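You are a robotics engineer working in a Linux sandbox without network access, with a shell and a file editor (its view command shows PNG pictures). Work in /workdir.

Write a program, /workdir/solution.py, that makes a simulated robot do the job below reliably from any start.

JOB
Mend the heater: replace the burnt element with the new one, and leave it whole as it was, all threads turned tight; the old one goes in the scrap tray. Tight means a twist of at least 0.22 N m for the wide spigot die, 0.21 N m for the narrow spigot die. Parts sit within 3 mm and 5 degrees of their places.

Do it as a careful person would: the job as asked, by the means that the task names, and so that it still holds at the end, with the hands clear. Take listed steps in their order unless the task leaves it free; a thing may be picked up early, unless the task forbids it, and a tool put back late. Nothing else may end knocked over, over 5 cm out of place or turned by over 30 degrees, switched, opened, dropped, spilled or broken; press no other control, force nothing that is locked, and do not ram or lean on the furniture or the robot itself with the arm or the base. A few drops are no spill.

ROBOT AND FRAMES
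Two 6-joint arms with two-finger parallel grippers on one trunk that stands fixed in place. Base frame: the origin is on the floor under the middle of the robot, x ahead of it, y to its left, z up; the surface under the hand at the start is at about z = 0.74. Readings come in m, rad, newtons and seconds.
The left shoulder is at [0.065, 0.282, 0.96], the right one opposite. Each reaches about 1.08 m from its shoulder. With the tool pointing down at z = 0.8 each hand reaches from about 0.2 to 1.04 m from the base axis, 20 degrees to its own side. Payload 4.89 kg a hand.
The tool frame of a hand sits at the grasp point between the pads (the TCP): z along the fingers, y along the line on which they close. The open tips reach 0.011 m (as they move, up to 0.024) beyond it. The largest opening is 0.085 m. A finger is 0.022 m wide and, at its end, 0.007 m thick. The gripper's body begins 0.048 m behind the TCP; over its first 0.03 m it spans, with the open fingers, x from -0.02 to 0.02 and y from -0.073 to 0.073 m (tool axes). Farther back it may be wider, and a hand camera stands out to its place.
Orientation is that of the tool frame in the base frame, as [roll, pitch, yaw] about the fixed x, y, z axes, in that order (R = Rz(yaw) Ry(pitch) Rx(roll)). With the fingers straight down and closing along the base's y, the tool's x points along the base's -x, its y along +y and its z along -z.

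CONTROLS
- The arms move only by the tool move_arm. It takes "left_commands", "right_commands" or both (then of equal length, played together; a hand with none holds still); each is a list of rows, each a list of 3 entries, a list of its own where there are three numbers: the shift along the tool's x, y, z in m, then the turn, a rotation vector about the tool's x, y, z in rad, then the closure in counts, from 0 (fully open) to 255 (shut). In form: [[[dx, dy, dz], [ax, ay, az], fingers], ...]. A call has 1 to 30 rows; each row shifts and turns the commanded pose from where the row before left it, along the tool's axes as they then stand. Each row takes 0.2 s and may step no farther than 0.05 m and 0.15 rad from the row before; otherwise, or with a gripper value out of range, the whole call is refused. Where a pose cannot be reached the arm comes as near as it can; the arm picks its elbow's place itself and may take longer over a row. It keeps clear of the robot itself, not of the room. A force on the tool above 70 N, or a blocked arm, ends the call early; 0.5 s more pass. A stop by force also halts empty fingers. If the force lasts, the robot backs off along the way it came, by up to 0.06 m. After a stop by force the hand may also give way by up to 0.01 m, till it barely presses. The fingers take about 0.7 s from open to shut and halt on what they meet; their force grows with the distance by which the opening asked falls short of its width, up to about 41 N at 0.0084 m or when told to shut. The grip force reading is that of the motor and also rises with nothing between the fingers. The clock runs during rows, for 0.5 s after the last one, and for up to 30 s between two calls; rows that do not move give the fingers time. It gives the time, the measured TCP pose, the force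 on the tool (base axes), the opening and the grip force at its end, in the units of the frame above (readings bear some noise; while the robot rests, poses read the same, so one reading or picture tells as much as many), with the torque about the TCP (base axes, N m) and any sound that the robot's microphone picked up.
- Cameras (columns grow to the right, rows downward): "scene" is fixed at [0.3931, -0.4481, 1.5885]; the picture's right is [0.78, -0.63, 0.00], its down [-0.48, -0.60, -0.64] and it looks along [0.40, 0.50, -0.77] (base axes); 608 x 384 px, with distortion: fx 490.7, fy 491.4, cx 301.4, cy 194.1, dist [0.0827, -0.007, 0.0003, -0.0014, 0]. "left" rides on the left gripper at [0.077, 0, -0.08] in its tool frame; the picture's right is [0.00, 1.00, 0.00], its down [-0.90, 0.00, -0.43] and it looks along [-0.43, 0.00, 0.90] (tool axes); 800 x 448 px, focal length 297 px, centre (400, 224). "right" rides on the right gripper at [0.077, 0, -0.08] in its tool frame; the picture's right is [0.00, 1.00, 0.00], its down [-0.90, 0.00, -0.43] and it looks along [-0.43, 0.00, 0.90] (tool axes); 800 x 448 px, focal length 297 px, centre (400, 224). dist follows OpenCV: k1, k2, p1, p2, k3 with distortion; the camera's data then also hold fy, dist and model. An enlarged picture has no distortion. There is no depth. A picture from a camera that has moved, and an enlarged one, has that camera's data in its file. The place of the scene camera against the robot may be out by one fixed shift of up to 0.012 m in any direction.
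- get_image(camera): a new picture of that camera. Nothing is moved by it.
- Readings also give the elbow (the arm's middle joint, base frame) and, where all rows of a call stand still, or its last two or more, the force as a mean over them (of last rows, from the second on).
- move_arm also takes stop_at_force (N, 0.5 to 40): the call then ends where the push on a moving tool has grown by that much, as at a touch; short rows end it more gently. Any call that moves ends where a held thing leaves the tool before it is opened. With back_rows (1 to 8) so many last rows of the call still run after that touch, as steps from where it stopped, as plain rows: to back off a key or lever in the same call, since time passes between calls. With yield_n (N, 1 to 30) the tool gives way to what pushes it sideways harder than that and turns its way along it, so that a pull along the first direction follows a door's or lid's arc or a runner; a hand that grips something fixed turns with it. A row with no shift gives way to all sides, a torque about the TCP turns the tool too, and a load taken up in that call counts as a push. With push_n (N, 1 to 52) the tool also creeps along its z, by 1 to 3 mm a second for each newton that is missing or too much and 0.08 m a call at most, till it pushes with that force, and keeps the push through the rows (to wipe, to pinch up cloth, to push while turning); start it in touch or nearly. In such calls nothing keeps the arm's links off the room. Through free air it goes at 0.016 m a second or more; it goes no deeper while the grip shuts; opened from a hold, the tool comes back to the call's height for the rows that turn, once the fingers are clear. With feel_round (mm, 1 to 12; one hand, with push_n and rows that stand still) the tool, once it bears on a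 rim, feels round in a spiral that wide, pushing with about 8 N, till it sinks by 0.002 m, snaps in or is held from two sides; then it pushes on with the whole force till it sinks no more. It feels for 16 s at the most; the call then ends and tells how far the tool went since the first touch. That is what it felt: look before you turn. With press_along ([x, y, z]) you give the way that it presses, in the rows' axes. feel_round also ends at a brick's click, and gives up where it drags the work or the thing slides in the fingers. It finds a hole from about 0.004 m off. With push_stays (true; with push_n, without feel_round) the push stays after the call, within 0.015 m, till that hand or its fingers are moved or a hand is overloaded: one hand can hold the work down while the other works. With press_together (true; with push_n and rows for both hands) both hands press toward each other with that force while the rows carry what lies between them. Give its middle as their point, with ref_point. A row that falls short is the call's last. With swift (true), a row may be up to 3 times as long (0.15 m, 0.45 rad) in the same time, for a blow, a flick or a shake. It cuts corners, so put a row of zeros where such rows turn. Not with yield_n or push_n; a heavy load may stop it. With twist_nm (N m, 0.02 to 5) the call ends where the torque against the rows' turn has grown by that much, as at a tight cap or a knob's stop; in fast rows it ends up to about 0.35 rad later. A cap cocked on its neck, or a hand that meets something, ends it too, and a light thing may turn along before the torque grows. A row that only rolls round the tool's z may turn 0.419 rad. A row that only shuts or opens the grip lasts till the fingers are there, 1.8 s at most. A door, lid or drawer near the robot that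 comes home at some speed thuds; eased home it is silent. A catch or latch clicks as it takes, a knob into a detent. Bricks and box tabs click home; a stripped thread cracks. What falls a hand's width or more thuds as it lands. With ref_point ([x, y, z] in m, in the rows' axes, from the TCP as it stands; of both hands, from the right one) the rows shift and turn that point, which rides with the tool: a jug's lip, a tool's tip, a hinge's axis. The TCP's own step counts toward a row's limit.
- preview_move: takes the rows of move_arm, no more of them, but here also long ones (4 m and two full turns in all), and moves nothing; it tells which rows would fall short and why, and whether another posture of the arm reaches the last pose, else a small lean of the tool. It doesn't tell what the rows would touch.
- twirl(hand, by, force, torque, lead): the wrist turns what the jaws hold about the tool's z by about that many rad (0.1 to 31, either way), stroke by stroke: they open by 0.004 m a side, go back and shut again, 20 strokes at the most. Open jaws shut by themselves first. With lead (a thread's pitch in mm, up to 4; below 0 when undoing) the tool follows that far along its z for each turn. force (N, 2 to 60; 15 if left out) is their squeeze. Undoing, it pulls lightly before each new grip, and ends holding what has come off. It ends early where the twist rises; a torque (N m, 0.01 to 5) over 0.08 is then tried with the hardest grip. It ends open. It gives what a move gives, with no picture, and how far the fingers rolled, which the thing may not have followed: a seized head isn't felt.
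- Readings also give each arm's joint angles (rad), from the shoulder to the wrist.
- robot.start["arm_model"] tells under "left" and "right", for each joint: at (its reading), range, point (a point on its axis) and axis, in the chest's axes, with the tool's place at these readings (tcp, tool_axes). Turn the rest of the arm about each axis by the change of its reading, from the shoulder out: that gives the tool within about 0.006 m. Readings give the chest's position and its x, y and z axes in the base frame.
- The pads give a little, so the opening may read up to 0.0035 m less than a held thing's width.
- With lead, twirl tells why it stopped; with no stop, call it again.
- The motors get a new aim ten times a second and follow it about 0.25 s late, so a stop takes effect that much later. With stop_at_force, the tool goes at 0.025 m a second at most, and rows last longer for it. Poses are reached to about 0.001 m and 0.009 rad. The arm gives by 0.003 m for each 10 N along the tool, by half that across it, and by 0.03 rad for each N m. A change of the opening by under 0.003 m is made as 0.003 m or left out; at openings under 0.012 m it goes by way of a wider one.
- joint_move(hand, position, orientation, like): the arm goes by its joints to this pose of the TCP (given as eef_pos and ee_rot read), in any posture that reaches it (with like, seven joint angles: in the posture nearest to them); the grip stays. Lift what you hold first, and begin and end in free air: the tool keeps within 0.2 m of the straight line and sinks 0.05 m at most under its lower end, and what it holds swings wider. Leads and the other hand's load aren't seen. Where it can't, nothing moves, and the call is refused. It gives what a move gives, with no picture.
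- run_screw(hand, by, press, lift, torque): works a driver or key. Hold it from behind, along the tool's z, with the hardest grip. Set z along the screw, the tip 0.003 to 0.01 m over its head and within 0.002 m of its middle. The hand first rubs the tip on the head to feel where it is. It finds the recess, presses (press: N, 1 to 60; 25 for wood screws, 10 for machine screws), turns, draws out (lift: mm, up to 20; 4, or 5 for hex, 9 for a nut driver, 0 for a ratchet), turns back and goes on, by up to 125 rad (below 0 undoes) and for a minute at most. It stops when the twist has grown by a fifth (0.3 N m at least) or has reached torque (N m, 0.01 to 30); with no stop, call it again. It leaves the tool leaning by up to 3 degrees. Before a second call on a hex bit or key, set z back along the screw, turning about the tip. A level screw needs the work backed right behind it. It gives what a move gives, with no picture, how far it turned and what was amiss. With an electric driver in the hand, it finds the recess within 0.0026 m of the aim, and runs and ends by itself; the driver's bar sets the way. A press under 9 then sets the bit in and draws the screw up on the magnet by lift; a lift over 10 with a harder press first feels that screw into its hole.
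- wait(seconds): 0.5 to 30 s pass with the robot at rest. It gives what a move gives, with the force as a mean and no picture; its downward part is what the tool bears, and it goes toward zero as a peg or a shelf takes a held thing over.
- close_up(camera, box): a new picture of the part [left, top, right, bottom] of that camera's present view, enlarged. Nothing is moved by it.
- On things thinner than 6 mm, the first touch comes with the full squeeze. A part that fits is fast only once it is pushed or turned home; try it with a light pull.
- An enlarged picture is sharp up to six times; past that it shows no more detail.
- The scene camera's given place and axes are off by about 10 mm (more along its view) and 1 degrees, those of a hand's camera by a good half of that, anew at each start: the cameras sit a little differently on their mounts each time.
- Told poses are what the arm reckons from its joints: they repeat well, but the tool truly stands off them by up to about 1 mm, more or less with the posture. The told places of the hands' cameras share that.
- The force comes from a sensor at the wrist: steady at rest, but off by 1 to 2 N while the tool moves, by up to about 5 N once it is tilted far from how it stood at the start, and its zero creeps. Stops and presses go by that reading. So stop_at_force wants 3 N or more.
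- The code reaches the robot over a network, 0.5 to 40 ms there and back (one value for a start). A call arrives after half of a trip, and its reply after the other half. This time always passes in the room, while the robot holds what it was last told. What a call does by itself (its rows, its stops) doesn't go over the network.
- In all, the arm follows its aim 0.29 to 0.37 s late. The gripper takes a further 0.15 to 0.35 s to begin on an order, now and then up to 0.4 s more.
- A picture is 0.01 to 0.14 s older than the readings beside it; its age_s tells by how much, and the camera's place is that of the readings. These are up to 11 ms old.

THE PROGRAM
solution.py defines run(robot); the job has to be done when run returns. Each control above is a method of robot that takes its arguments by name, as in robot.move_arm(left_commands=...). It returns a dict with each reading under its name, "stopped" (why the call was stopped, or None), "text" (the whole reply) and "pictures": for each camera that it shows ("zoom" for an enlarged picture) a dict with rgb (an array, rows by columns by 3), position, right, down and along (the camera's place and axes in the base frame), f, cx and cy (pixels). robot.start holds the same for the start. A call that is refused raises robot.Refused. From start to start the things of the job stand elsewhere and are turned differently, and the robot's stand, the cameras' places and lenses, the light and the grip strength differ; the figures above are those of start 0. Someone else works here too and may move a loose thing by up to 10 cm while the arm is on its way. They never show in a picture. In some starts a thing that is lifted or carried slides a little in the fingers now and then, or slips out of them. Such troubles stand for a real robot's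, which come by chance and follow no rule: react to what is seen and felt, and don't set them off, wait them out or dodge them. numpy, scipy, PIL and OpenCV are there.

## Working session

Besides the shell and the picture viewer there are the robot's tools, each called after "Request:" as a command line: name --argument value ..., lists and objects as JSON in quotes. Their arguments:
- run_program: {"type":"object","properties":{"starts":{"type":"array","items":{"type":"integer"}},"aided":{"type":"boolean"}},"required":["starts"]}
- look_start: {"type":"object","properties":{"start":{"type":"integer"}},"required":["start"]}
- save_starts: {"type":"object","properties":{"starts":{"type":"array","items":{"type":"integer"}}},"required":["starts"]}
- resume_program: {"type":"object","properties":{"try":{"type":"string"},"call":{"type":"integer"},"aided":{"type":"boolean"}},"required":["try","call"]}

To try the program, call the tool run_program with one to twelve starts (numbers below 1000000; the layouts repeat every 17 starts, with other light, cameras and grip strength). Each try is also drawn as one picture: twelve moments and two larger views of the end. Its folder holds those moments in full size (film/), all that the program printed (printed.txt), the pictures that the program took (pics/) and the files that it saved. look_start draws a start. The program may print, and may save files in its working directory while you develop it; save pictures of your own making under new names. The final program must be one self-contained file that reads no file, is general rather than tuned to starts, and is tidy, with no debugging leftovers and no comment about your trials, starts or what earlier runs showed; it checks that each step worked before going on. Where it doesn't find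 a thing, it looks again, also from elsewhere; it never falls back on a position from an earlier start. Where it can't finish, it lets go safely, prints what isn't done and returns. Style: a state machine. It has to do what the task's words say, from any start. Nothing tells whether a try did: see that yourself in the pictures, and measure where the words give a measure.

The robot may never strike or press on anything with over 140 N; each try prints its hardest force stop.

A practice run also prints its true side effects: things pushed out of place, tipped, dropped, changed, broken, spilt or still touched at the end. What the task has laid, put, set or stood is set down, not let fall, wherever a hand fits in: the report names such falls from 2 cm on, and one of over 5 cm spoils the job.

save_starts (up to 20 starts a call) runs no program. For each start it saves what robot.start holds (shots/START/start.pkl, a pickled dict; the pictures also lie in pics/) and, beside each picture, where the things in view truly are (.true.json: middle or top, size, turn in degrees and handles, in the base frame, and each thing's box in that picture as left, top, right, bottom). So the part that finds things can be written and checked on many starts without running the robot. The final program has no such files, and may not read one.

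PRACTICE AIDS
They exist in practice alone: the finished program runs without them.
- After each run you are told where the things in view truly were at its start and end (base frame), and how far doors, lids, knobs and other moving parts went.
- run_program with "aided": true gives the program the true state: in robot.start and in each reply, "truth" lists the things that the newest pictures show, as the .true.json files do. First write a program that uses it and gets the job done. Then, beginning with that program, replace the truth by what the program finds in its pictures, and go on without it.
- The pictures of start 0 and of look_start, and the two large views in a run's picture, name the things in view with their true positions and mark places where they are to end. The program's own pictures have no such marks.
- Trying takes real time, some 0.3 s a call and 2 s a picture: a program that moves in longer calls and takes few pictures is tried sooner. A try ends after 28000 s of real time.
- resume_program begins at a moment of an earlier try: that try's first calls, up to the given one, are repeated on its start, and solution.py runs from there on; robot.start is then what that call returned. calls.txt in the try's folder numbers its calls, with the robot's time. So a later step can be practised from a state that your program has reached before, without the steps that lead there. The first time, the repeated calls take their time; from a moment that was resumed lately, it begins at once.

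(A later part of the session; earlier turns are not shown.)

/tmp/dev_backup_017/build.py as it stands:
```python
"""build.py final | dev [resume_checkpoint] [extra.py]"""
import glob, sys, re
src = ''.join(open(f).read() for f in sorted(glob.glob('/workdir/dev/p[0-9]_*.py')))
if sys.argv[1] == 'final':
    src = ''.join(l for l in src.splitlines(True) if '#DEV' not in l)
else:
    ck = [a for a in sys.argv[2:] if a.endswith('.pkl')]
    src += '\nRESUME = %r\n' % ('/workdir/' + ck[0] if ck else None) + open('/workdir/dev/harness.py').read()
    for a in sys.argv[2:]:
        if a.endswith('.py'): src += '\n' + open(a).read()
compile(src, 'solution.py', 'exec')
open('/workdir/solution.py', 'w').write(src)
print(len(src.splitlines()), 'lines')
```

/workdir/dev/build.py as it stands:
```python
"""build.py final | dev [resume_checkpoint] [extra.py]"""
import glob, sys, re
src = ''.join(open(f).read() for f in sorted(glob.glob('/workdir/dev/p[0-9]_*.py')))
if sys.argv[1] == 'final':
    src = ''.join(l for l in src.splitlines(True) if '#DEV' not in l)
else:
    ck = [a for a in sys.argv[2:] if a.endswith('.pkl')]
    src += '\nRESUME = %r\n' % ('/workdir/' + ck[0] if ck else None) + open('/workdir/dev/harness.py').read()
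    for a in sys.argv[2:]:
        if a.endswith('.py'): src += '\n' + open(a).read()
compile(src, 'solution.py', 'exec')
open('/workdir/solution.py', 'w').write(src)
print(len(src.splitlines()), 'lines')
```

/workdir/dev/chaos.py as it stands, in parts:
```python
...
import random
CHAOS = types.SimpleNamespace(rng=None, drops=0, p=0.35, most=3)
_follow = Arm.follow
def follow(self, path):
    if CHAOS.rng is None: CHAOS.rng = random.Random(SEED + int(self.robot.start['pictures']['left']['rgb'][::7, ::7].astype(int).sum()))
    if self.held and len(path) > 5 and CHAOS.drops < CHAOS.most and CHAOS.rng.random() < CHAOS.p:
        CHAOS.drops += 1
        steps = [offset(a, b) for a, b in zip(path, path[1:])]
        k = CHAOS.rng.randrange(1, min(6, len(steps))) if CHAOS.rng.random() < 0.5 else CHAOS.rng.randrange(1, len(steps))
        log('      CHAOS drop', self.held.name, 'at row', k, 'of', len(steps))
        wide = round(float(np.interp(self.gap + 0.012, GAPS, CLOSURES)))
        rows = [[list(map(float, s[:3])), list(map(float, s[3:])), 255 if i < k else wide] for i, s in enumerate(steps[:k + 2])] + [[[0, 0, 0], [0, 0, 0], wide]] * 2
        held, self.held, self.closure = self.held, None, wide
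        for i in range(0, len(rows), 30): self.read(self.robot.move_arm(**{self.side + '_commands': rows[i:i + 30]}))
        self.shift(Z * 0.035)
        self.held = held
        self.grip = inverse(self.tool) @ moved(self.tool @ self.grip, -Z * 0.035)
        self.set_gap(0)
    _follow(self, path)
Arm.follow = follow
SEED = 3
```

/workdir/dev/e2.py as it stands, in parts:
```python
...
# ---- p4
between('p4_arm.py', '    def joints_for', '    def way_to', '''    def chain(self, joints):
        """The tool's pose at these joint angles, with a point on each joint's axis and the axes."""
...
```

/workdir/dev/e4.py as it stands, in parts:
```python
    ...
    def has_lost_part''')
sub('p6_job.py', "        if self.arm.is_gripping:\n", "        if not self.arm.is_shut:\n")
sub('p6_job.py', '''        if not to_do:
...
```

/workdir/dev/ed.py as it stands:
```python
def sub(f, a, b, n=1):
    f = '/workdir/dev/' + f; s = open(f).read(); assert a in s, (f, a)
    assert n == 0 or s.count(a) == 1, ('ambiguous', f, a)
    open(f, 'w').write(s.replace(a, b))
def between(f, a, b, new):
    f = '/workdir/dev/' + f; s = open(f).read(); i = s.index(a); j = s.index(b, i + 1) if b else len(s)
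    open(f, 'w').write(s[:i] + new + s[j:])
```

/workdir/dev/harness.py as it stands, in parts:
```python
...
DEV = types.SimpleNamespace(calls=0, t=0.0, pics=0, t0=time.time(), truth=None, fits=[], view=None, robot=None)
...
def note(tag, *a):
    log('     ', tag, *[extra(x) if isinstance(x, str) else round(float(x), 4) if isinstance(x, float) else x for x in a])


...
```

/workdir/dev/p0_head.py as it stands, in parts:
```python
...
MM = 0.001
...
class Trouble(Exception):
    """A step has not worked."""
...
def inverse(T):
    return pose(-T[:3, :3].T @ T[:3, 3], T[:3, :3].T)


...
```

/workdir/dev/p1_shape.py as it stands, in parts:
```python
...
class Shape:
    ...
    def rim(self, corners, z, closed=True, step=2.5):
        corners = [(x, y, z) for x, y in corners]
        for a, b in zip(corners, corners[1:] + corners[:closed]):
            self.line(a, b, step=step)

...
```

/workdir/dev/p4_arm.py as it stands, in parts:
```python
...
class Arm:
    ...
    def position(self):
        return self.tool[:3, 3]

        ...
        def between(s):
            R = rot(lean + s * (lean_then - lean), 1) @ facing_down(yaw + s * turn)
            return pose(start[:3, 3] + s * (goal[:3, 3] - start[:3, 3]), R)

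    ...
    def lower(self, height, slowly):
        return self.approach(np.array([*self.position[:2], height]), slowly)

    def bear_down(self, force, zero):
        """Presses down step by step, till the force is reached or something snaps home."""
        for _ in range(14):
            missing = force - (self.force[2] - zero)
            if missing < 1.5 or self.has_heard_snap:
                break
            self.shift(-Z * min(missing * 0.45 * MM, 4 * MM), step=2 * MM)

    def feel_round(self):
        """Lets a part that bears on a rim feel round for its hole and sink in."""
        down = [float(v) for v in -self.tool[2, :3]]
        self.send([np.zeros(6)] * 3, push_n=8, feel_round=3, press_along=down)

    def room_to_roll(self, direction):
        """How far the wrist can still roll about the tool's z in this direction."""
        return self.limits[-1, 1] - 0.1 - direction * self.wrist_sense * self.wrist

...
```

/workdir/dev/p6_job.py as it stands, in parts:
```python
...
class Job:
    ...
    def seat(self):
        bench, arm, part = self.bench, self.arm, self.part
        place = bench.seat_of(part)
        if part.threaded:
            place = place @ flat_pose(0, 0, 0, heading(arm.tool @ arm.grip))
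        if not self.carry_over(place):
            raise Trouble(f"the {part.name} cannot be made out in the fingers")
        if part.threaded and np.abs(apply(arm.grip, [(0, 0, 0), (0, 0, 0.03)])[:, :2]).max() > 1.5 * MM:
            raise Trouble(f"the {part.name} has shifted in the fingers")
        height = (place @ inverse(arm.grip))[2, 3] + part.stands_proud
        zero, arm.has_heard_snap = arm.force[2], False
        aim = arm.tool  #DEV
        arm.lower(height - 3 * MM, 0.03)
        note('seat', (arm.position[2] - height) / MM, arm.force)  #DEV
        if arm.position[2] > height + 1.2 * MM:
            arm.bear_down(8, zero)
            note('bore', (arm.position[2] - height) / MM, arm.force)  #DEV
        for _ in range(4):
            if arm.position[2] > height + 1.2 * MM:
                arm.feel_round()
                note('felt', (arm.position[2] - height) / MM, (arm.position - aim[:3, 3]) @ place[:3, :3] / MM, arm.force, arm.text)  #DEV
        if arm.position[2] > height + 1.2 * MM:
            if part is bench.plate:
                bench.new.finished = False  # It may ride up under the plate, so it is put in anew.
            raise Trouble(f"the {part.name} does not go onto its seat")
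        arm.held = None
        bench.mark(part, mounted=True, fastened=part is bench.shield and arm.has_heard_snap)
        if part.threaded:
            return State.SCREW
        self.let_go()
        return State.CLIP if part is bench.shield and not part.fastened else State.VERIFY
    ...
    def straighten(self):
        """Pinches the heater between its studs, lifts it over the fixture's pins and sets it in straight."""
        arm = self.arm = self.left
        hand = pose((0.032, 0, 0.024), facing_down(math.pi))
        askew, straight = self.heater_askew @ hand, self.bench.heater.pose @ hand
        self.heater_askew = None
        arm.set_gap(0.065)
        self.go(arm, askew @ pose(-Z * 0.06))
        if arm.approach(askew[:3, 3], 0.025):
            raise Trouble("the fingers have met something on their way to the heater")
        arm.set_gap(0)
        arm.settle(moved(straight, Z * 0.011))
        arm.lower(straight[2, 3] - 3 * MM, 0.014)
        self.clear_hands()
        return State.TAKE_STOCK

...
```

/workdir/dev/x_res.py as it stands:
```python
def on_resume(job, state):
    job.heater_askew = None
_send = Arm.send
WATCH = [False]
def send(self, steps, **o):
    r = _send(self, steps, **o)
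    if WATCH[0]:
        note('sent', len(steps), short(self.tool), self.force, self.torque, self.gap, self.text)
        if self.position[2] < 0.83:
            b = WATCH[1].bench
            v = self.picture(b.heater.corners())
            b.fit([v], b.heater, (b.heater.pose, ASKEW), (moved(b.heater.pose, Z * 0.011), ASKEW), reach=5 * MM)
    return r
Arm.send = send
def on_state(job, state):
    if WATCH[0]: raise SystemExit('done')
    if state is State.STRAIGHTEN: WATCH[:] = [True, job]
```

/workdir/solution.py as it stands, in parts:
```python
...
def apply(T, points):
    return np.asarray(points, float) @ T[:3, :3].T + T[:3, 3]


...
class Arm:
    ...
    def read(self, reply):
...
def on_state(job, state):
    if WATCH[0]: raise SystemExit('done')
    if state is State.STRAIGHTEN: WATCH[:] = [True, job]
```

```bash
cd /workdir; cut -c1-260 runs/040_start409/log.txt | sed -n 12,60p
```

```text
      fit p82 heater        ASKEW      q0.75 s1.00 (686.7 38.9 784.0 | -10.1 0.7 92.1) d=[   0.3   -1.4    3.9 -177.2    9.3   27.1] col=[178 172 160]
>>> SIGHT: the heater lies askew in its fixture
[421 t667 r8] RECOVER heat shield HEATER right
[422 t671 r11] STRAIGHTEN heat shield HEATER right
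      sent 1 (521.3 360.4 1030.1 | 179.8 -0.2 179.9) [ 0.  -0.1  1. ] [ 0.03 -0.01  0.01] 0.0644 
      sent 13 (520.0 -360.5 1028.3 | 179.9 -0.1 -179.7) [ 0.2  1.1 -0.1] [-0.16  0.03  0.01] 0.085 
      sent 14 (670.3 71.2 866.6 | 169.8 0.8 92.0) [-0.2  0.5  0.7] [-0.06 -0.01  0.01] 0.0644 
      sent 29 (681.5 70.8 807.2 | 169.7 0.9 92.0) [-0.4  0.2  1.2] [-0.02 -0.05  0.  ] 0.0644 
      fit p83 heater        ASKEW      q0.42 s0.73 (681.7 39.7 787.5 | -0.4 1.0 92.0) d=[ 1.1  3.6  7.4 -7.9 16.6 25.3] col=None
      fit p83 heater        ASKEW      q0.42 s0.70 (681.4 38.5 793.2 | 1.1 1.5 92.0) d=[-0.   3.9  2.1 18.5 26.3 25.2] col=None
      sent 1 (681.4 70.7 807.3 | 169.8 0.9 92.0) [-0.5  0.2  1.4] [-0.04 -0.02  0.  ] 0.0476 
      fit p84 heater        ASKEW      q0.74 s0.64 (686.8 39.1 784.2 | -10.8 0.4 91.7) d=[   0.5   -1.5    4.1 -189.2    5.8   21.4] col=None
      fit p84 heater        ASKEW      q0.42 s0.61 (686.0 37.4 793.4 | -8.5 3.1 92.6) d=[  -1.2   -0.7    2.3 -148.5   52.    40. ] col=None
      sent 5 (684.7 71.5 813.8 | -179.9 -0.3 90.8) [ 0.2 -0.1 -4.5] [0.13 0.04 0.01] 0.0476 
      fit p85 heater        ASKEW      q0.62 s0.68 (684.4 42.0 786.7 | -0.3 -3.3 90.2) d=[  3.4   0.9   6.6  -5.2 -57.1  -5.9] col=None
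      fit p85 heater        ASKEW      q0.77 s0.65 (685.6 40.1 789.9 | -1.9 -0.7 90.4) d=[  1.5  -0.3  -1.2 -33.6 -12.   -2.3] col=None
      sent 1 (685.7 70.3 814.8 | -179.9 -0.3 90.8) [-0.1 -0.2 -4.8] [0.17 0.   0.  ] 0.0476 
      fit p86 heater        ASKEW      q0.31 s0.74 (684.4 37.9 780.0 | 0.4 0.8 89.5) d=[ -0.7   0.9  -0.1   7.6  13.9 -18.1] col=[143 140 121]
      fit p86 heater        ASKEW      q0.74 s0.64 (686.6 39.3 791.2 | -1.7 -0.8 90.4) d=[  0.7  -1.3   0.1 -29.7 -14.2  -2.8] col=None
      sent 1 (684.8 70.3 815.6 | 179.7 0.2 90.1) [ 0.  -0.3 -4.5] [0.18 0.   0.02] 0.0476 
      fit p87 heater        ASKEW      q0.33 s0.74 (682.7 37.8 780.8 | 1.5 1.6 88.8) d=[ -0.8   2.6   0.7  25.8  27.6 -31.4] col=[148 145 125]
      fit p87 heater        ASKEW      q0.77 s0.64 (685.5 39.2 792.1 | -2.5 -0.3 89.8) d=[  0.6  -0.2   1.  -43.1  -4.6 -13.8] col=None
      sent 13 (684.2 70.4 807.3 | 179.9 0.2 90.2) [-0.6  0.2 -3. ] [-0.07 -0.02  0.05] 0.0476 stopped in row 8 (left hand): the force on the tool changed by as much as was asked; the commanded pose now lies on the row's line, as far along as the tool got
      fit p88 heater        ASKEW      q0.74 s0.65 (685.0 39.6 783.5 | -2.3 -1.9 89.8) d=[  1.    0.3   3.4 -39.8 -32.1 -13.9] col=None
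      fit p88 heater        ASKEW      q0.59 s0.62 (686.0 38.6 787.0 | -3.8 0.7 90.2) d=[ -0.1  -0.7  -4.1 -65.5  13.2  -6.5] col=None
      sent 1 (684.7 70.1 809.0 | 179.9 0.2 90.2) [-0.3  0.4  0.3] [-0.06 -0.02  0.03] 0.0573 
      fit p89 heater        ASKEW      q0.76 s0.72 (684.5 39.5 779.7 | -0.9 -0.4 89.9) d=[  0.9   0.8  -0.4 -15.2  -7.1 -11.5] col=[141 137 117]
      fit p89 heater        ASKEW      q0.40 s0.67 (685.1 37.3 788.9 | 1.7 3.1 91.2) d=[-1.3  0.2 -2.2 28.8 54.1  9.6] col=None
      sent 6 (684.2 70.2 870.0 | 179.9 0.2 90.2) [0.1 0.  0.3] [-0.01  0.03  0.  ] 0.0573 
[440 t704 r93] TAKE_STOCK heat shield HEATER left
exit done
>>> done: calls 440 sim 704.4 real 93
```

```bash
cd /workdir/dev; python3 - <<'E'
from ed import *
between('p4_arm.py','    def feel_round(self):','    def room_to_roll','''    def sink_to(self, height):
        """Lowers a part into its place, feeling round if it bears on a rim. Returns whether the tool got this low."""
        zero, self.has_heard_snap = self.force[2], False
        down, low_enough = [float(v) for v in -self.tool[2, :3]], height + 1.2 * MM
        aim = self.tool  #DEV
        self.lower(height - 3 * MM, 0.03)
        note('seat', (self.position[2] - height) / MM, self.force)  #DEV
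        if self.position[2] > low_enough:
            self.bear_down(8, zero)
            note('bore', (self.position[2] - height) / MM, self.force)  #DEV
        for _ in range(4):
            if self.position[2] > low_enough:
                self.send([np.zeros(6)] * 3, push_n=8, feel_round=3, press_along=down)
                note('felt', (self.position[2] - height) / MM, (self.position - aim[:3, 3]) / MM, self.force, self.text)  #DEV
        return self.position[2] <= low_enough

''')
between('p6_job.py','        height = (place @ inverse(arm.grip))[2, 3] + part.stands_proud','            if part is bench.plate:','''        if not arm.sink_to((place @ inverse(arm.grip))[2, 3] + part.stands_proud):
''')
sub('p6_job.py','''        arm.lower(straight[2, 3] - 3 * MM, 0.014)
''','''        if not arm.sink_to(straight[2, 3]):
            raise Trouble("the heater does not go into its fixture")
''')
E
sed -i 's/if WATCH\[0\]: raise SystemExit(.done.)/if WATCH[0] and state is State.TAKE_STOCK: raise SystemExit("done")/' x_res.py
cd ..; python3 dev/build.py dev runs/036_start409/ck/418_TAKE_STOCK.pkl /workdir/dev/x_res.py
```

```text
2305 lines
```

Request:
resume_program --try "036_start409" --call 418

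```text
start 409: the program ran to its end; ended at 720 s after 28 calls; force stops 0; side effects: none; picture: runs/041_start409/film.png
truly, at the start (base frame, m): element middle [0.747, -0.241, 0.76], turned 87.0 degrees; flat plate half middle [0.684, 0.063, 0.799], turned -90.0 degrees; perforated heat shield middle [0.684, -0.028, 0.799], turned -90.0 degrees; wide spigot die middle [0.684, 0.04, 0.819], turned -90.0 degrees; narrow spigot die middle [0.684, 0.106, 0.819], turned -90.0 degrees; burnt element middle [0.684, 0.047, 0.796], turned -90.0 degrees; scrap top [0.599, -0.203, 0.754], turned -90.0 degrees; grooved plate half middle [0.684, 0.041, 0.797], turned -90.0 degrees; rework kit board middle [0.694, 0.042, 0.765], turned -90.0 degrees; scrap tray middle [0.599, -0.203, 0.762], turned -90.0 degrees; rework kit leaflet middle [0.977, 0.079, 0.873], turned -90.0 degrees
truly, at the end (base frame, m): element middle [0.684, 0.047, 0.796], turned -90.0 degrees; flat plate half middle [0.685, 0.062, 0.799], turned -90.0 degrees; perforated heat shield middle [0.579, -0.007, 0.761], turned -89.0 degrees; wide spigot die middle [0.579, 0.085, 0.765], turned 165.0 degrees; narrow spigot die middle [0.61, 0.173, 0.765], turned 169.0 degrees; burnt element middle [0.599, -0.202, 0.764], turned -90.0 degrees; scrap top [0.599, -0.203, 0.754], turned -90.0 degrees; grooved plate half middle [0.685, 0.041, 0.797], turned -90.0 degrees; rework kit board middle [0.694, 0.042, 0.765], turned -90.0 degrees; rework kit leaflet middle [0.977, 0.079, 0.873], turned -90.0 degrees; scrap tray middle [0.599, -0.203, 0.762], turned -90.0 degrees
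[421] SIGHT: the heater lies askew in its fixture
[446] done: calls 446 sim 719.9 real 168
```

```bash
cd /workdir; cut -c1-260 runs/041_start409/log.txt | sed -n 19,60p | grep -v "q0.[0-5]"
```

```text
      sent 29 (681.2 71.4 806.9 | 169.9 0.7 92.2) [0.  0.  1.3] [0.01 0.01 0.02] 0.0644 
      fit p83 heater        ASKEW      q0.64 s0.69 (684.9 39.5 784.5 | -8.7 0.4 91.8) d=[   0.8    0.4    4.4 -151.7    5.4   22.5] col=None
      sent 1 (681.1 71.3 807.1 | 169.9 0.7 92.2) [-0.3  0.7  0.8] [-0.04 -0.03  0.01] 0.0476 
      fit p84 heater        ASKEW      q0.75 s0.64 (686.7 38.9 784.1 | -11.1 0.7 91.8) d=[   0.3   -1.4    4.  -193.8    9.5   22.4] col=None
      sent 5 (685.6 70.4 813.5 | -179.8 -0.3 90.6) [-0.4 -0.3 -4.5] [ 0.17 -0.06  0.01] 0.0476 
      fit p85 heater        ASKEW      q0.75 s0.64 (686.1 38.6 790.0 | -2.0 -0.6 90.0) d=[ -0.1  -0.8  -1.1 -35.  -10.6  -9.2] col=None
      sent 1 (684.5 70.6 817.2 | 179.7 0.0 90.6) [ 0.1  0.3 -4.4] [0.11 0.01 0.02] 0.0476 
      fit p86 heater        ASKEW      q0.76 s0.64 (685.7 38.7 793.7 | -2.6 -0.5 90.1) d=[  0.1  -0.4   2.6 -45.8  -7.9  -8.8] col=None
      sent 1 (685.9 70.7 814.6 | 179.8 0.3 90.6) [ 0.2  0.2 -4.7] [0.11 0.03 0.03] 0.0476 
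      fit p87 heater        ASKEW      q0.74 s0.64 (686.8 38.6 791.7 | -2.5 -0.1 90.1) d=[ -0.   -1.5   0.6 -43.   -1.1  -8.5] col=None
      sent 12 (686.0 70.7 811.7 | 179.8 0.3 90.6) [-0.3  0.  -3.4] [ 0.13 -0.04  0.02] 0.0476 stopped in row 6 (left hand): the force on the tool changed by as much as was asked; the commanded pose now lies on the row's line, as far along as the tool got
      fit p88 heater        ASKEW      q0.74 s0.64 (687.0 38.7 788.9 | -2.6 -0.2 90.1) d=[  0.   -1.7  -2.2 -45.1  -2.5  -8.5] col=None
      seat 7.5999 [-0.3  0.  -3.4]
      sent 2 (685.6 70.8 811.6 | 179.8 0.4 90.5) [-0.7  0.6  2.5] [-0.03 -0.14  0.01] 0.0476 
      fit p89 heater        ASKEW      q0.76 s0.65 (686.3 38.6 788.5 | -2.6 0.1 90.0) d=[ -0.1  -1.   -2.6 -45.5   1.6  -9.6] col=None
      bore 7.4999 [-0.7  0.6  2.5]
      !! call 440 the left tool went since the first touch: [-0.0008, -0.0011, -0.0058] | stopped in row 3 (left hand): it sank and bears again, or is held from two sides; the commanded pose is now the measured one
      sent 3 (684.7 69.5 806.0 | -178.0 0.8 90.5) [-0.1  0.4 -3.7] [ 0.02  0.   -0.01] 0.0476 the left tool went since the first touch: [-0.0008, -0.0011, -0.0058] | stopped in row 3 (left hand): it sank and bears again, or is held from two sides; the commande
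      fit p90 heater        ASKEW      q0.72 s0.63 (684.7 37.5 783.4 | -0.2 1.8 90.0) d=[-1.1  0.6  3.3 -4.1 32.  -9. ] col=None
      felt 1.8999 [-1.2 -1.2 -8.6] [-0.1  0.4 -3.7] the left tool went since the first touch: [-0.0008, -0.0011, -0.0058] | stopped in row 3 (left hand): it sank and bears again, or is held from two sides; the commanded pose is now the measured one
      !! call 442 the left tool went since the first touch: [-0.0003, 0.0011, -0.0026] | stopped in row 3 (left hand): it sank and bears again, or is held from two sides; the commanded pose is now the measured one
      sent 3 (684.7 70.8 802.9 | -179.0 0.2 90.4) [-0.4  0.  -0.7] [ 0.18 -0.11  0.02] 0.0476 the left tool went since the first touch: [-0.0003, 0.0011, -0.0026] | stopped in row 3 (left hand): it sank and bears again, or is held from two sides; the commanded
      fit p91 heater        ASKEW      q0.76 s0.65 (684.9 38.9 780.1 | -1.5 0.1 89.9) d=[  0.3   0.4  -0.  -26.1   1.4 -11.3] col=None
      felt -1.2001 [ -1.2   0.1 -11.7] [-0.4  0.  -0.7] the left tool went since the first touch: [-0.0003, 0.0011, -0.0026] | stopped in row 3 (left hand): it sank and bears again, or is held from two sides; the commanded pose is now the measured one
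      sent 1 (684.7 70.9 803.0 | -179.0 0.3 90.4) [ 0.  -0.2  0.1] [ 0.01 -0.01  0.02] 0.0573 
      fit p92 heater        ASKEW      q0.77 s0.70 (684.9 39.0 780.1 | -1.5 -0.0 89.9) d=[  0.4   0.4   0.  -25.5  -0.1 -12.1] col=None
      sent 6 (684.6 70.6 870.0 | -179.0 0.3 90.4) [ 0.1 -0.2  0.2] [0.03 0.01 0.01] 0.0573 
[446 t720 r168] TAKE_STOCK heat shield HEATER left
exit done
>>> done: calls 446 sim 719.9 real 168
```

```bash
cd /workdir/dev; python3 t4.py 12 14 2>&1 | tail -30; python3 - <<'E'
s=open('/workdir/dev/chaos.py').read()
s=s.replace("k = CHAOS.rng.randrange(1, min(6, len(steps))) if CHAOS.rng.random() < 0.5 else CHAOS.rng.randrange(1, len(steps))",
"""h = CHAOS.job.bench.heater.pose
        near = [i for i in range(1, len(steps)) if 0.004 < abs(apply(inverse(h) @ path[i] @ self.grip, self.held.shape.corners).mean(0)[1]) < 0.045]
        k = CHAOS.rng.choice(near or [1])""").replace("SEED = 3","SEED = 11").replace("p=0.35, most=3","p=0.3, most=2")
s+="def on_state(job, state): CHAOS.job = job\n"
open('/workdir/dev/chaos2.py','w').write(s)
E
cd ..; python3 dev/build.py dev /workdir/dev/chaos2.py; tail -30 solution.py | head -12
```

```text
start 12 (884.0 40.0 780.0 | 0.0 0.0 90.0) init 0.3
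   narrow die MAT left lean 0 yaw 90 cost 0.0 (809.0 175.0 750.0 | 0.0 0.0 0.0) 1.6s
   wide die MAT left lean 0 yaw 90 cost 0.0 (779.0 85.0 750.0 | 0.0 0.0 0.0) 1.7s
   heat shield MAT right lean 0 yaw 0 cost 0 (779.0 -35.0 750.0 | 0.0 0.0 90.0) 1.4s
   flat plate MAT left lean 0 yaw 180 cost 0.0 (779.0 280.0 750.0 | 0.0 0.0 90.0) 1.1s
   burnt element TRAY right lean 0 yaw 180 cost 0 (799.0 -129.1 754.0 | 0.0 0.0 -90.0) 0.1s
   new element HEATER right lean 0 yaw 180 cost 0 (884.0 -28.0 786.0 | 0.0 0.0 90.0) 0.1s
   flat plate HEATER left lean 0 yaw 180 cost 0.0 (884.0 40.0 794.0 | 0.0 0.0 90.0) 0.1s
   heat shield HEATER right lean 0 yaw 0 cost 0 (884.0 -27.8 787.2 | 0.0 0.0 90.0) 0.1s
   wide die HEATER left lean 0 yaw 0 cost 0.0 (884.0 40.0 804.0 | 0.0 0.0 0.0) 0.1s
   narrow die HEATER left lean 0 yaw 0 cost 0.0 (884.0 106.0 804.0 | 0.0 0.0 0.0) 0.0s
start 14 (734.0 40.0 780.0 | 0.0 0.0 90.0) init 0.3
   narrow die MAT left lean 0 yaw 90 cost 0.0 (719.0 205.0 750.0 | 0.0 0.0 0.0) 1.4s
   wide die MAT left lean 0 yaw 90 cost 0.0 (629.0 220.0 750.0 | 0.0 0.0 0.0) 1.5s
   heat shield MAT right lean 0 yaw 0 cost 0 (689.0 -140.0 750.0 | 0.0 0.0 90.0) 1.4s
   flat plate MAT left lean 0 yaw 180 cost 0.0 (839.0 85.0 750.0 | 0.0 0.0 90.0) 1.2s
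   burnt element TRAY right lean 0 yaw 180 cost 0 (649.3 -15.2 754.0 | 0.0 0.0 98.0) 0.1s
   new element HEATER right lean 0 yaw 180 cost 0 (734.0 -28.0 786.0 | 0.0 0.0 90.0) 0.1s
   flat plate HEATER left lean 0 yaw 180 cost 0.0 (734.0 40.0 794.0 | 0.0 0.0 90.0) 0.1s
   heat shield HEATER right lean 0 yaw 0 cost 0 (734.0 -27.8 787.2 | 0.0 0.0 90.0) 0.1s
   wide die HEATER left lean 0 yaw 0 cost 0.0 (734.0 40.0 804.0 | 0.0 0.0 0.0) 0.1s
   narrow die HEATER left lean 0 yaw 0 cost 0.0 (734.0 106.0 804.0 | 0.0 0.0 0.0) 0.0s
2313 lines
        print(traceback.format_exc())
    finally:
        pickle.dump(DEV.fits, open('fits.pkl', 'wb'))
        print('done: calls', DEV.calls, 'sim', DEV.t, 'real %.0f' % (time.time() - DEV.t0))

# dev only: drop carried parts at random points to exercise recovery
import random
CHAOS = types.SimpleNamespace(rng=None, drops=0, p=0.3, most=2)
_follow = Arm.follow
def follow(self, path):
    if CHAOS.rng is None: CHAOS.rng = random.Random(SEED + int(self.robot.start['pictures']['left']['rgb'][::7, ::7].astype(int).sum()))
    if self.held and len(path) > 5 and CHAOS.drops < CHAOS.most and CHAOS.rng.random() < CHAOS.p:
```

Request:
run_program --starts '[312,313,314,315,316,317,318,319,320,321,322,323]' --aided true

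```text
start 312: the program ran to its end; ended at 2050 s after 727 calls; force stops 0; side effects: none; picture: runs/042_start312/film.png
truly, at the start (base frame, m): element middle [0.87, -0.224, 0.76], turned -179.0 degrees; flat plate half middle [0.684, 0.063, 0.799], turned -90.0 degrees; perforated heat shield middle [0.684, -0.028, 0.799], turned -90.0 degrees; wide spigot die middle [0.684, 0.04, 0.819], turned -90.0 degrees; narrow spigot die middle [0.684, 0.106, 0.819], turned -90.0 degrees; scrap top [0.697, -0.215, 0.754], turned -108.0 degrees; grooved plate half middle [0.684, 0.041, 0.797], turned -90.0 degrees; rework kit board middle [0.694, 0.042, 0.765], turned -90.0 degrees; scrap tray middle [0.697, -0.215, 0.762], turned -108.0 degrees
truly, at the end (base frame, m): element middle [0.684, 0.047, 0.796], turned -90.0 degrees; flat plate half middle [0.644, 0.146, 0.774], turned -100.0 degrees; perforated heat shield middle [0.596, -0.141, 0.761], turned -76.0 degrees; wide spigot die middle [0.579, 0.085, 0.765], turned 166.0 degrees; narrow spigot die middle [0.593, 0.175, 0.765], turned 166.0 degrees; burnt element middle [0.698, -0.213, 0.764], turned -108.0 degrees; scrap top [0.697, -0.215, 0.754], turned -108.0 degrees; grooved plate half middle [0.685, 0.041, 0.797], turned -90.0 degrees; rework kit board middle [0.694, 0.042, 0.765], turned -90.0 degrees; rework kit leaflet middle [0.964, 0.042, 0.873], turned -90.0 degrees; scrap tray middle [0.697, -0.215, 0.762], turned -108.0 degrees
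[316] SEAT: the new element has slipped out of the fingers
[421] SEAT: the flat plate has slipped out of the fingers
[480] FIND_FALLEN: the flat plate is not to be found
[537] TAKE_STOCK: the flat plate is not to be found
[558] TAKE: the heat shield is not before the fingers
[605] AIM: the narrow die is not where it was
solution.py:1207: UserWarning: Gimbal lock detected. Setting third angle to zero since it is not possible to uniquely determine all angles.
  note_fit(views, thing, guess, spread, fit)  #DEV
[615] PUSH: no hand can get at the flat plate
[642] TAKE: the fingers have not got the flat plate
[660] TAKE: the fingers have not got the flat plate
[668] AIM: the flat plate cannot be taken as planned
[670] PUSH: no hand can get at the flat plate
[683] PUSH: no hand can get at the flat plate
[710] TAKE: the fingers have not got the flat plate
[718] AIM: the flat plate cannot be taken as planned
[725] AIM: the flat plate cannot be taken as planned
[727] PUSH: no hand can get at the flat plate
[727] done: calls 727 sim 2049.5 real 5152

start 313: the program ran to its end; ended at 1062 s after 625 calls; force stops 0; side effects: none; picture: runs/042_start313/film.png
truly, at the start (base frame, m): element middle [0.787, -0.269, 0.76], turned 53.0 degrees; flat plate half middle [0.684, 0.063, 0.799], turned -90.0 degrees; perforated heat shield middle [0.684, -0.028, 0.799], turned -90.0 degrees; wide spigot die middle [0.684, 0.04, 0.819], turned -90.0 degrees; narrow spigot die middle [0.684, 0.106, 0.819], turned -90.0 degrees; burnt element middle [0.684, 0.047, 0.796], turned -90.0 degrees; scrap top [0.599, -0.203, 0.754], turned -90.0 degrees; scrap tray middle [0.599, -0.203, 0.762], turned -90.0 degrees; grooved plate half middle [0.684, 0.041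, 0.797], turned -90.0 degrees; rework kit board middle [0.694, 0.042, 0.765], turned -90.0 degrees
truly, at the end (base frame, m): element middle [0.684, 0.048, 0.796], turned -91.0 degrees; flat plate half middle [0.685, 0.064, 0.799], turned -91.0 degrees; perforated heat shield middle [0.683, -0.028, 0.799], turned -91.0 degrees; wide spigot die middle [0.684, 0.04, 0.819], turned -7.0 degrees; narrow spigot die middle [0.685, 0.106, 0.819], turned 155.0 degrees; burnt element middle [0.6, -0.201, 0.764], turned -90.0 degrees; scrap top [0.599, -0.203, 0.754], turned -90.0 degrees; scrap tray middle [0.599, -0.203, 0.762], turned -90.0 degrees; grooved plate half middle [0.684, 0.041, 0.797], turned -91.0 degrees
[178] SET_DOWN: the wide die has slipped out of the fingers
[215] SET_DOWN: the wide die has slipped out of the fingers
[625] The heater is mended.
[625] done: calls 625 sim 1062.3 real 1884

start 314: the program ran to its end; ended at 1363 s after 823 calls; force stops 0; side effects: none; picture: runs/042_start314/film.png
truly, at the start (base frame, m): element middle [0.869, -0.188, 0.76], turned -116.0 degrees; flat plate half middle [0.784, 0.063, 0.799], turned -90.0 degrees; perforated heat shield middle [0.784, -0.028, 0.799], turned -90.0 degrees; wide spigot die middle [0.784, 0.04, 0.819], turned -90.0 degrees; narrow spigot die middle [0.784, 0.106, 0.819], turned -90.0 degrees; scrap top [0.699, -0.203, 0.754], turned -90.0 degrees; scrap tray middle [0.699, -0.203, 0.762], turned -90.0 degrees
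truly, at the end (base frame, m): element middle [0.784, 0.048, 0.796], turned -91.0 degrees; flat plate half middle [0.783, 0.064, 0.799], turned -91.0 degrees; perforated heat shield middle [0.782, -0.028, 0.799], turned -90.0 degrees; wide spigot die middle [0.783, 0.04, 0.819], turned 159.0 degrees; narrow spigot die middle [0.784, 0.106, 0.819], turned 157.0 degrees; burnt element middle [0.7, -0.201, 0.759], turned -90.0 degrees; scrap top [0.699, -0.203, 0.754], turned -90.0 degrees; scrap tray middle [0.699, -0.203, 0.762], turned -90.0 degrees
[285] SET_DOWN: the burnt element has slipped out of the fingers
[308] AIM: the burnt element cannot be taken as planned
[412] SEAT: the flat plate has slipped out of the fingers
[823] The heater is mended.
[823] done: calls 823 sim 1362.9 real 2490

start 315: the program ran to its end; ended at 286 s after 150 calls; force stops 0; side effects: rw narrow is still touched; picture: runs/042_start315/film.png
truly, at the start (base frame, m): element middle [0.856, -0.202, 0.76], turned -17.0 degrees; flat plate half middle [0.784, 0.063, 0.799], turned -90.0 degrees; perforated heat shield middle [0.784, -0.028, 0.799], turned -90.0 degrees; wide spigot die middle [0.784, 0.04, 0.819], turned -90.0 degrees; narrow spigot die middle [0.784, 0.106, 0.819], turned -90.0 degrees; scrap top [0.699, -0.203, 0.754], turned -90.0 degrees; scrap tray middle [0.699, -0.203, 0.762], turned -90.0 degrees; grooved plate half middle [0.784, 0.041, 0.797], turned -90.0 degrees; rework kit board middle [0.794, 0.042, 0.765], turned -90.0 degrees
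truly, at the end (base frame, m): element middle [0.856, -0.202, 0.76], turned -17.0 degrees; flat plate half middle [0.784, 0.063, 0.799], turned -89.0 degrees; perforated heat shield middle [0.786, -0.028, 0.799], turned -89.0 degrees; wide spigot die middle [0.785, 0.04, 0.819], turned -89.0 degrees; narrow spigot die middle [0.783, 0.106, 0.819], turned -154.0 degrees; burnt element middle [0.785, 0.048, 0.796], turned -89.0 degrees; scrap top [0.699, -0.203, 0.754], turned -90.0 degrees; grooved plate half middle [0.784, 0.041, 0.797], turned -89.0 degrees; rework kit board middle [0.794, 0.042, 0.765], turned -90.0 degrees; rework kit leaflet middle [1.069, 0.04, 0.873], turned -90.0 degrees; scrap tray middle [0.699, -0.203, 0.762], turned -90.0 degrees
[75] UNSCREW: the narrow die does not turn
[93] UNSCREW: the narrow die does not turn
[112] UNSCREW: the narrow die does not turn
[131] UNSCREW: the narrow die does not turn
[150] UNSCREW: the narrow die does not turn
[150] done: calls 150 sim 285.8 real 533

start 316: the program ran to its end; ended at 1118 s after 690 calls; force stops 0; side effects: none; picture: runs/042_start316/film.png
truly, at the start (base frame, m): element middle [0.994, -0.244, 0.757], turned 159.0 degrees; flat plate half middle [0.784, 0.063, 0.799], turned -90.0 degrees; perforated heat shield middle [0.784, -0.028, 0.799], turned -90.0 degrees; wide spigot die middle [0.784, 0.04, 0.819], turned -90.0 degrees; narrow spigot die middle [0.784, 0.106, 0.819], turned -90.0 degrees; scrap top [0.699, -0.203, 0.754], turned -90.0 degrees; scrap tray middle [0.699, -0.203, 0.762], turned -90.0 degrees; grooved plate half middle [0.784, 0.041, 0.797], turned -90.0 degrees; rework kit board middle [0.794, 0.042, 0.765], turned -90.0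 degrees
truly, at the end (base frame, m): element middle [0.784, 0.047, 0.796], turned -91.0 degrees; flat plate half middle [0.784, 0.063, 0.799], turned -91.0 degrees; perforated heat shield middle [0.782, -0.028, 0.799], turned -91.0 degrees; wide spigot die middle [0.784, 0.04, 0.819], turned -39.0 degrees; narrow spigot die middle [0.785, 0.106, 0.819], turned 159.0 degrees; burnt element middle [0.699, -0.203, 0.764], turned -90.0 degrees; scrap top [0.699, -0.203, 0.754], turned -90.0 degrees; scrap tray middle [0.699, -0.203, 0.762], turned -90.0 degrees
[179] SET_DOWN: the wide die has slipped out of the fingers
[213] SET_DOWN: the wide die has slipped out of the fingers
[690] The heater is mended.
[690] done: calls 690 sim 1118.5 real 2000

start 317: the program ran to its end; ended at 1073 s after 670 calls; force stops 0; side effects: none; picture: runs/042_start317/film.png
truly, at the start (base frame, m): element middle [0.791, -0.267, 0.76], turned -47.0 degrees; flat plate half middle [0.734, 0.013, 0.799], turned -90.0 degrees; perforated heat shield middle [0.734, -0.078, 0.799], turned -90.0 degrees; wide spigot die middle [0.734, -0.01, 0.819], turned -90.0 degrees; narrow spigot die middle [0.734, 0.056, 0.819], turned -90.0 degrees; burnt element middle [0.734, -0.003, 0.796], turned -90.0 degrees; scrap top [0.649, -0.253, 0.754], turned -90.0 degrees; scrap tray middle [0.649, -0.253, 0.762], turned -90.0 degrees; grooved plate half middle [0.734, -0.009, 0.797], turned -90.0 degrees; rework kit board middle [0.744, -0.008, 0.765], turned -90.0 degrees
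truly, at the end (base frame, m): element middle [0.734, -0.003, 0.796], turned -91.0 degrees; flat plate half middle [0.734, 0.013, 0.799], turned -90.0 degrees; perforated heat shield middle [0.732, -0.078, 0.799], turned 89.0 degrees; wide spigot die middle [0.734, -0.01, 0.819], turned 156.0 degrees; narrow spigot die middle [0.735, 0.056, 0.819], turned -161.0 degrees; burnt element middle [0.65, -0.253, 0.764], turned -90.0 degrees; scrap top [0.649, -0.253, 0.754], turned -90.0 degrees; scrap tray middle [0.649, -0.253, 0.762], turned -90.0 degrees
[112] SET_DOWN: the narrow die has slipped out of the fingers
[219] SET_DOWN: the heat shield has slipped out of the fingers
[670] The heater is mended.
[670] done: calls 670 sim 1072.8 real 1935

start 318: the program ran to its end; ended at 1049 s after 646 calls; force stops 0; side effects: none; picture: runs/042_start318/film.png
truly, at the start (base frame, m): element middle [0.91, -0.18, 0.76], turned -77.0 degrees; flat plate half middle [0.884, 0.063, 0.799], turned -90.0 degrees; perforated heat shield middle [0.884, -0.028, 0.799], turned -90.0 degrees; wide spigot die middle [0.884, 0.04, 0.819], turned -90.0 degrees; narrow spigot die middle [0.884, 0.106, 0.819], turned -90.0 degrees; scrap top [0.799, -0.203, 0.754], turned -90.0 degrees; grooved plate half middle [0.884, 0.041, 0.797], turned -90.0 degrees
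truly, at the end (base frame, m): element middle [0.884, 0.048, 0.796], turned -91.0 degrees; flat plate half middle [0.883, 0.064, 0.799], turned -90.0 degrees; perforated heat shield middle [0.882, -0.028, 0.799], turned -92.0 degrees; wide spigot die middle [0.884, 0.04, 0.819], turned 156.0 degrees; narrow spigot die middle [0.885, 0.106, 0.819], turned 155.0 degrees; burnt element middle [0.8, -0.202, 0.764], turned -90.0 degrees; scrap top [0.799, -0.203, 0.754], turned -90.0 degrees; scrap tray middle [0.799, -0.203, 0.762], turned -90.0 degrees
[222] SET_DOWN: the heat shield has slipped out of the fingers
[312] SET_DOWN: the flat plate has slipped out of the fingers
[646] The heater is mended.
[646] done: calls 646 sim 1049.2 real 2010

start 319: the program ran to its end; ended at 1110 s after 642 calls; force stops 0; side effects: none; picture: runs/042_start319/film.png
truly, at the start (base frame, m): element middle [0.775, -0.26, 0.76], turned -95.0 degrees; flat plate half middle [0.684, -0.037, 0.799], turned -90.0 degrees; perforated heat shield middle [0.684, -0.128, 0.799], turned -90.0 degrees; wide spigot die middle [0.684, -0.06, 0.819], turned -90.0 degrees; narrow spigot die middle [0.684, 0.006, 0.819], turned -90.0 degrees; burnt element middle [0.684, -0.053, 0.796], turned -90.0 degrees; scrap top [0.599, -0.303, 0.754], turned -90.0 degrees; scrap tray middle [0.599, -0.303, 0.762], turned -90.0 degrees; grooved plate half middle [0.684, -0.059, 0.797], turned -90.0 degrees; rework kit board middle [0.694, -0.058, 0.765], turned -90.0 degrees
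truly, at the end (base frame, m): element middle [0.684, -0.053, 0.796], turned -91.0 degrees; flat plate half middle [0.684, -0.037, 0.799], turned -91.0 degrees; perforated heat shield middle [0.682, -0.128, 0.799], turned -91.0 degrees; wide spigot die middle [0.684, -0.06, 0.819], turned 21.0 degrees; narrow spigot die middle [0.685, 0.006, 0.819], turned -147.0 degrees; burnt element middle [0.6, -0.302, 0.764], turned -90.0 degrees; scrap top [0.599, -0.303, 0.754], turned -90.0 degrees; scrap tray middle [0.599, -0.303, 0.762], turned -90.0 degrees; grooved plate half middle [0.684, -0.059, 0.797], turned -91.0 degrees; rework kit board middle [0.694, -0.058, 0.765], turned -90.0 degrees
[111] SET_DOWN: the narrow die has slipped out of the fingers
[214] SET_DOWN: the wide die has slipped out of the fingers
[310] SET_DOWN: the burnt element has slipped out of the fingers
[642] The heater is mended.
[642] done: calls 642 sim 1110.0 real 2617

start 320: the program ran to its end; ended at 5732 s after 1720 calls; force stops 0; side effects: none; picture: runs/042_start320/film.png
truly, at the start (base frame, m): element middle [0.908, -0.249, 0.76], turned 164.0 degrees; flat plate half middle [0.734, 0.063, 0.799], turned -90.0 degrees; perforated heat shield middle [0.734, -0.028, 0.799], turned -90.0 degrees; wide spigot die middle [0.734, 0.04, 0.819], turned -90.0 degrees; narrow spigot die middle [0.734, 0.106, 0.819], turned -90.0 degrees; scrap top [0.639, 0.058, 0.754], turned 98.0 degrees; grooved plate half middle [0.734, 0.041, 0.797], turned -90.0 degrees; scrap tray middle [0.639, 0.058, 0.762], turned 98.0 degrees
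truly, at the end (base frame, m): element middle [0.734, 0.048, 0.796], turned -90.0 degrees; flat plate half middle [0.734, 0.064, 0.799], turned -89.0 degrees; perforated heat shield middle [0.723, -0.062, 0.78], turned -105.0 degrees; wide spigot die middle [0.628, 0.22, 0.765], turned 163.0 degrees; narrow spigot die middle [0.72, 0.205, 0.765], turned 164.0 degrees; burnt element middle [0.64, 0.059, 0.764], turned -82.0 degrees; scrap top [0.639, 0.058, 0.754], turned 98.0 degrees; scrap tray middle [0.639, 0.058, 0.762], turned 98.0 degrees
[407] SEAT: the heat shield has slipped out of the fingers
solution.py:1207: UserWarning: Gimbal lock detected. Setting third angle to zero since it is not possible to uniquely determine all angles.
  note_fit(views, thing, guess, spread, fit)  #DEV
[1720] Not done: heat shield, wide die, narrow die
[1720] done: calls 1720 sim 5732.0 real 9193

start 321: the program ran to its end; ended at 1286 s after 759 calls; force stops 0; side effects: none; picture: runs/042_start321/film.png
truly, at the start (base frame, m): element middle [0.701, -0.263, 0.76], turned 78.0 degrees; flat plate half middle [0.634, 0.013, 0.799], turned -90.0 degrees; perforated heat shield middle [0.634, -0.078, 0.799], turned -90.0 degrees; wide spigot die middle [0.634, -0.01, 0.819], turned -90.0 degrees; narrow spigot die middle [0.634, 0.056, 0.819], turned -90.0 degrees; scrap top [0.549, -0.253, 0.754], turned -90.0 degrees; scrap tray middle [0.549, -0.253, 0.762], turned -90.0 degrees; grooved plate half middle [0.634, -0.009, 0.797], turned -90.0 degrees; rework kit board middle [0.644, -0.008, 0.765], turned -90.0 degrees
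truly, at the end (base frame, m): element middle [0.634, -0.003, 0.796], turned -91.0 degrees; flat plate half middle [0.634, 0.012, 0.799], turned -90.0 degrees; perforated heat shield middle [0.633, -0.078, 0.799], turned -91.0 degrees; wide spigot die middle [0.634, -0.01, 0.819], turned 160.0 degrees; narrow spigot die middle [0.635, 0.056, 0.819], turned 161.0 degrees; burnt element middle [0.551, -0.251, 0.764], turned -90.0 degrees; scrap top [0.549, -0.253, 0.754], turned -90.0 degrees; scrap tray middle [0.549, -0.253, 0.762], turned -90.0 degrees; grooved plate half middle [0.634, -0.009, 0.797], turned -91.0 degrees
[249] LIFT: the flat plate cannot be made out in the fingers
[481] SEAT: the wide die has slipped out of the fingers
[625] SEAT: the narrow die has slipped out of the fingers
[759] The heater is mended.
[759] done: calls 759 sim 1285.5 real 2578

start 322: the program ran to its end; ended at 1137 s after 687 calls; force stops 0; side effects: none; picture: runs/042_start322/film.png
truly, at the start (base frame, m): element middle [0.727, -0.271, 0.76], turned -110.0 degrees; flat plate half middle [0.684, -0.037, 0.799], turned -90.0 degrees; perforated heat shield middle [0.684, -0.128, 0.799], turned -90.0 degrees; wide spigot die middle [0.684, -0.06, 0.819], turned -90.0 degrees; narrow spigot die middle [0.684, 0.006, 0.819], turned -90.0 degrees; burnt element middle [0.684, -0.053, 0.796], turned -90.0 degrees; scrap top [0.599, -0.303, 0.754], turned -90.0 degrees; grooved plate half middle [0.684, -0.059, 0.797], turned -90.0 degrees; rework kit board middle [0.694, -0.058, 0.765], turned -90.0 degrees; scrap tray middle [0.599, -0.303, 0.762], turned -90.0 degrees
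truly, at the end (base frame, m): element middle [0.684, -0.052, 0.796], turned -91.0 degrees; flat plate half middle [0.685, -0.036, 0.799], turned -91.0 degrees; perforated heat shield middle [0.683, -0.128, 0.799], turned -91.0 degrees; wide spigot die middle [0.684, -0.06, 0.819], turned 156.0 degrees; narrow spigot die middle [0.684, 0.006, 0.819], turned 34.0 degrees; burnt element middle [0.6, -0.302, 0.764], turned -90.0 degrees; scrap top [0.599, -0.303, 0.754], turned -90.0 degrees; scrap tray middle [0.599, -0.303, 0.762], turned -90.0 degrees; grooved plate half middle [0.684, -0.059, 0.797], turned -91.0 degrees
[111] SET_DOWN: the narrow die has slipped out of the fingers
[153] SET_DOWN: the narrow die has slipped out of the fingers
[687] The heater is mended.
[687] done: calls 687 sim 1137.1 real 2079

start 323: the program ran to its end; ended at 1386 s after 796 calls; force stops 0; side effects: none; picture: runs/042_start323/film.png
truly, at the start (base frame, m): element middle [0.849, -0.273, 0.76], turned 107.0 degrees; flat plate half middle [0.784, 0.063, 0.799], turned -90.0 degrees; perforated heat shield middle [0.784, -0.028, 0.799], turned -90.0 degrees; wide spigot die middle [0.784, 0.04, 0.819], turned -90.0 degrees; narrow spigot die middle [0.784, 0.106, 0.819], turned -90.0 degrees; scrap top [0.699, -0.203, 0.754], turned -90.0 degrees; scrap tray middle [0.699, -0.203, 0.762], turned -90.0 degrees; grooved plate half middle [0.784, 0.041, 0.797], turned -90.0 degrees; rework kit board middle [0.794, 0.042, 0.765], turned -90.0 degrees
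truly, at the end (base frame, m): element middle [0.784, 0.048, 0.796], turned -91.0 degrees; flat plate half middle [0.784, 0.064, 0.799], turned -91.0 degrees; perforated heat shield middle [0.783, -0.028, 0.799], turned -91.0 degrees; wide spigot die middle [0.784, 0.04, 0.819], turned 159.0 degrees; narrow spigot die middle [0.785, 0.106, 0.819], turned -78.0 degrees; burnt element middle [0.699, -0.201, 0.764], turned -89.0 degrees; scrap top [0.698, -0.204, 0.754], turned -89.0 degrees; scrap tray middle [0.698, -0.204, 0.762], turned -89.0 degrees
[117] SET_DOWN: the narrow die has slipped out of the fingers
solution.py:1207: UserWarning: Gimbal lock detected. Setting third angle to zero since it is not possible to uniquely determine all angles.
  note_fit(views, thing, guess, spread, fit)  #DEV
[152] AIM: the narrow die cannot be taken as planned
[347] SET_DOWN: the burnt element has slipped out of the fingers
[405] SIGHT: the heater lies askew in its fixture
[539] CLIP: the heat shield has not snapped home
[796] The heater is mended.
[796] done: calls 796 sim 1386.1 real 2661
```

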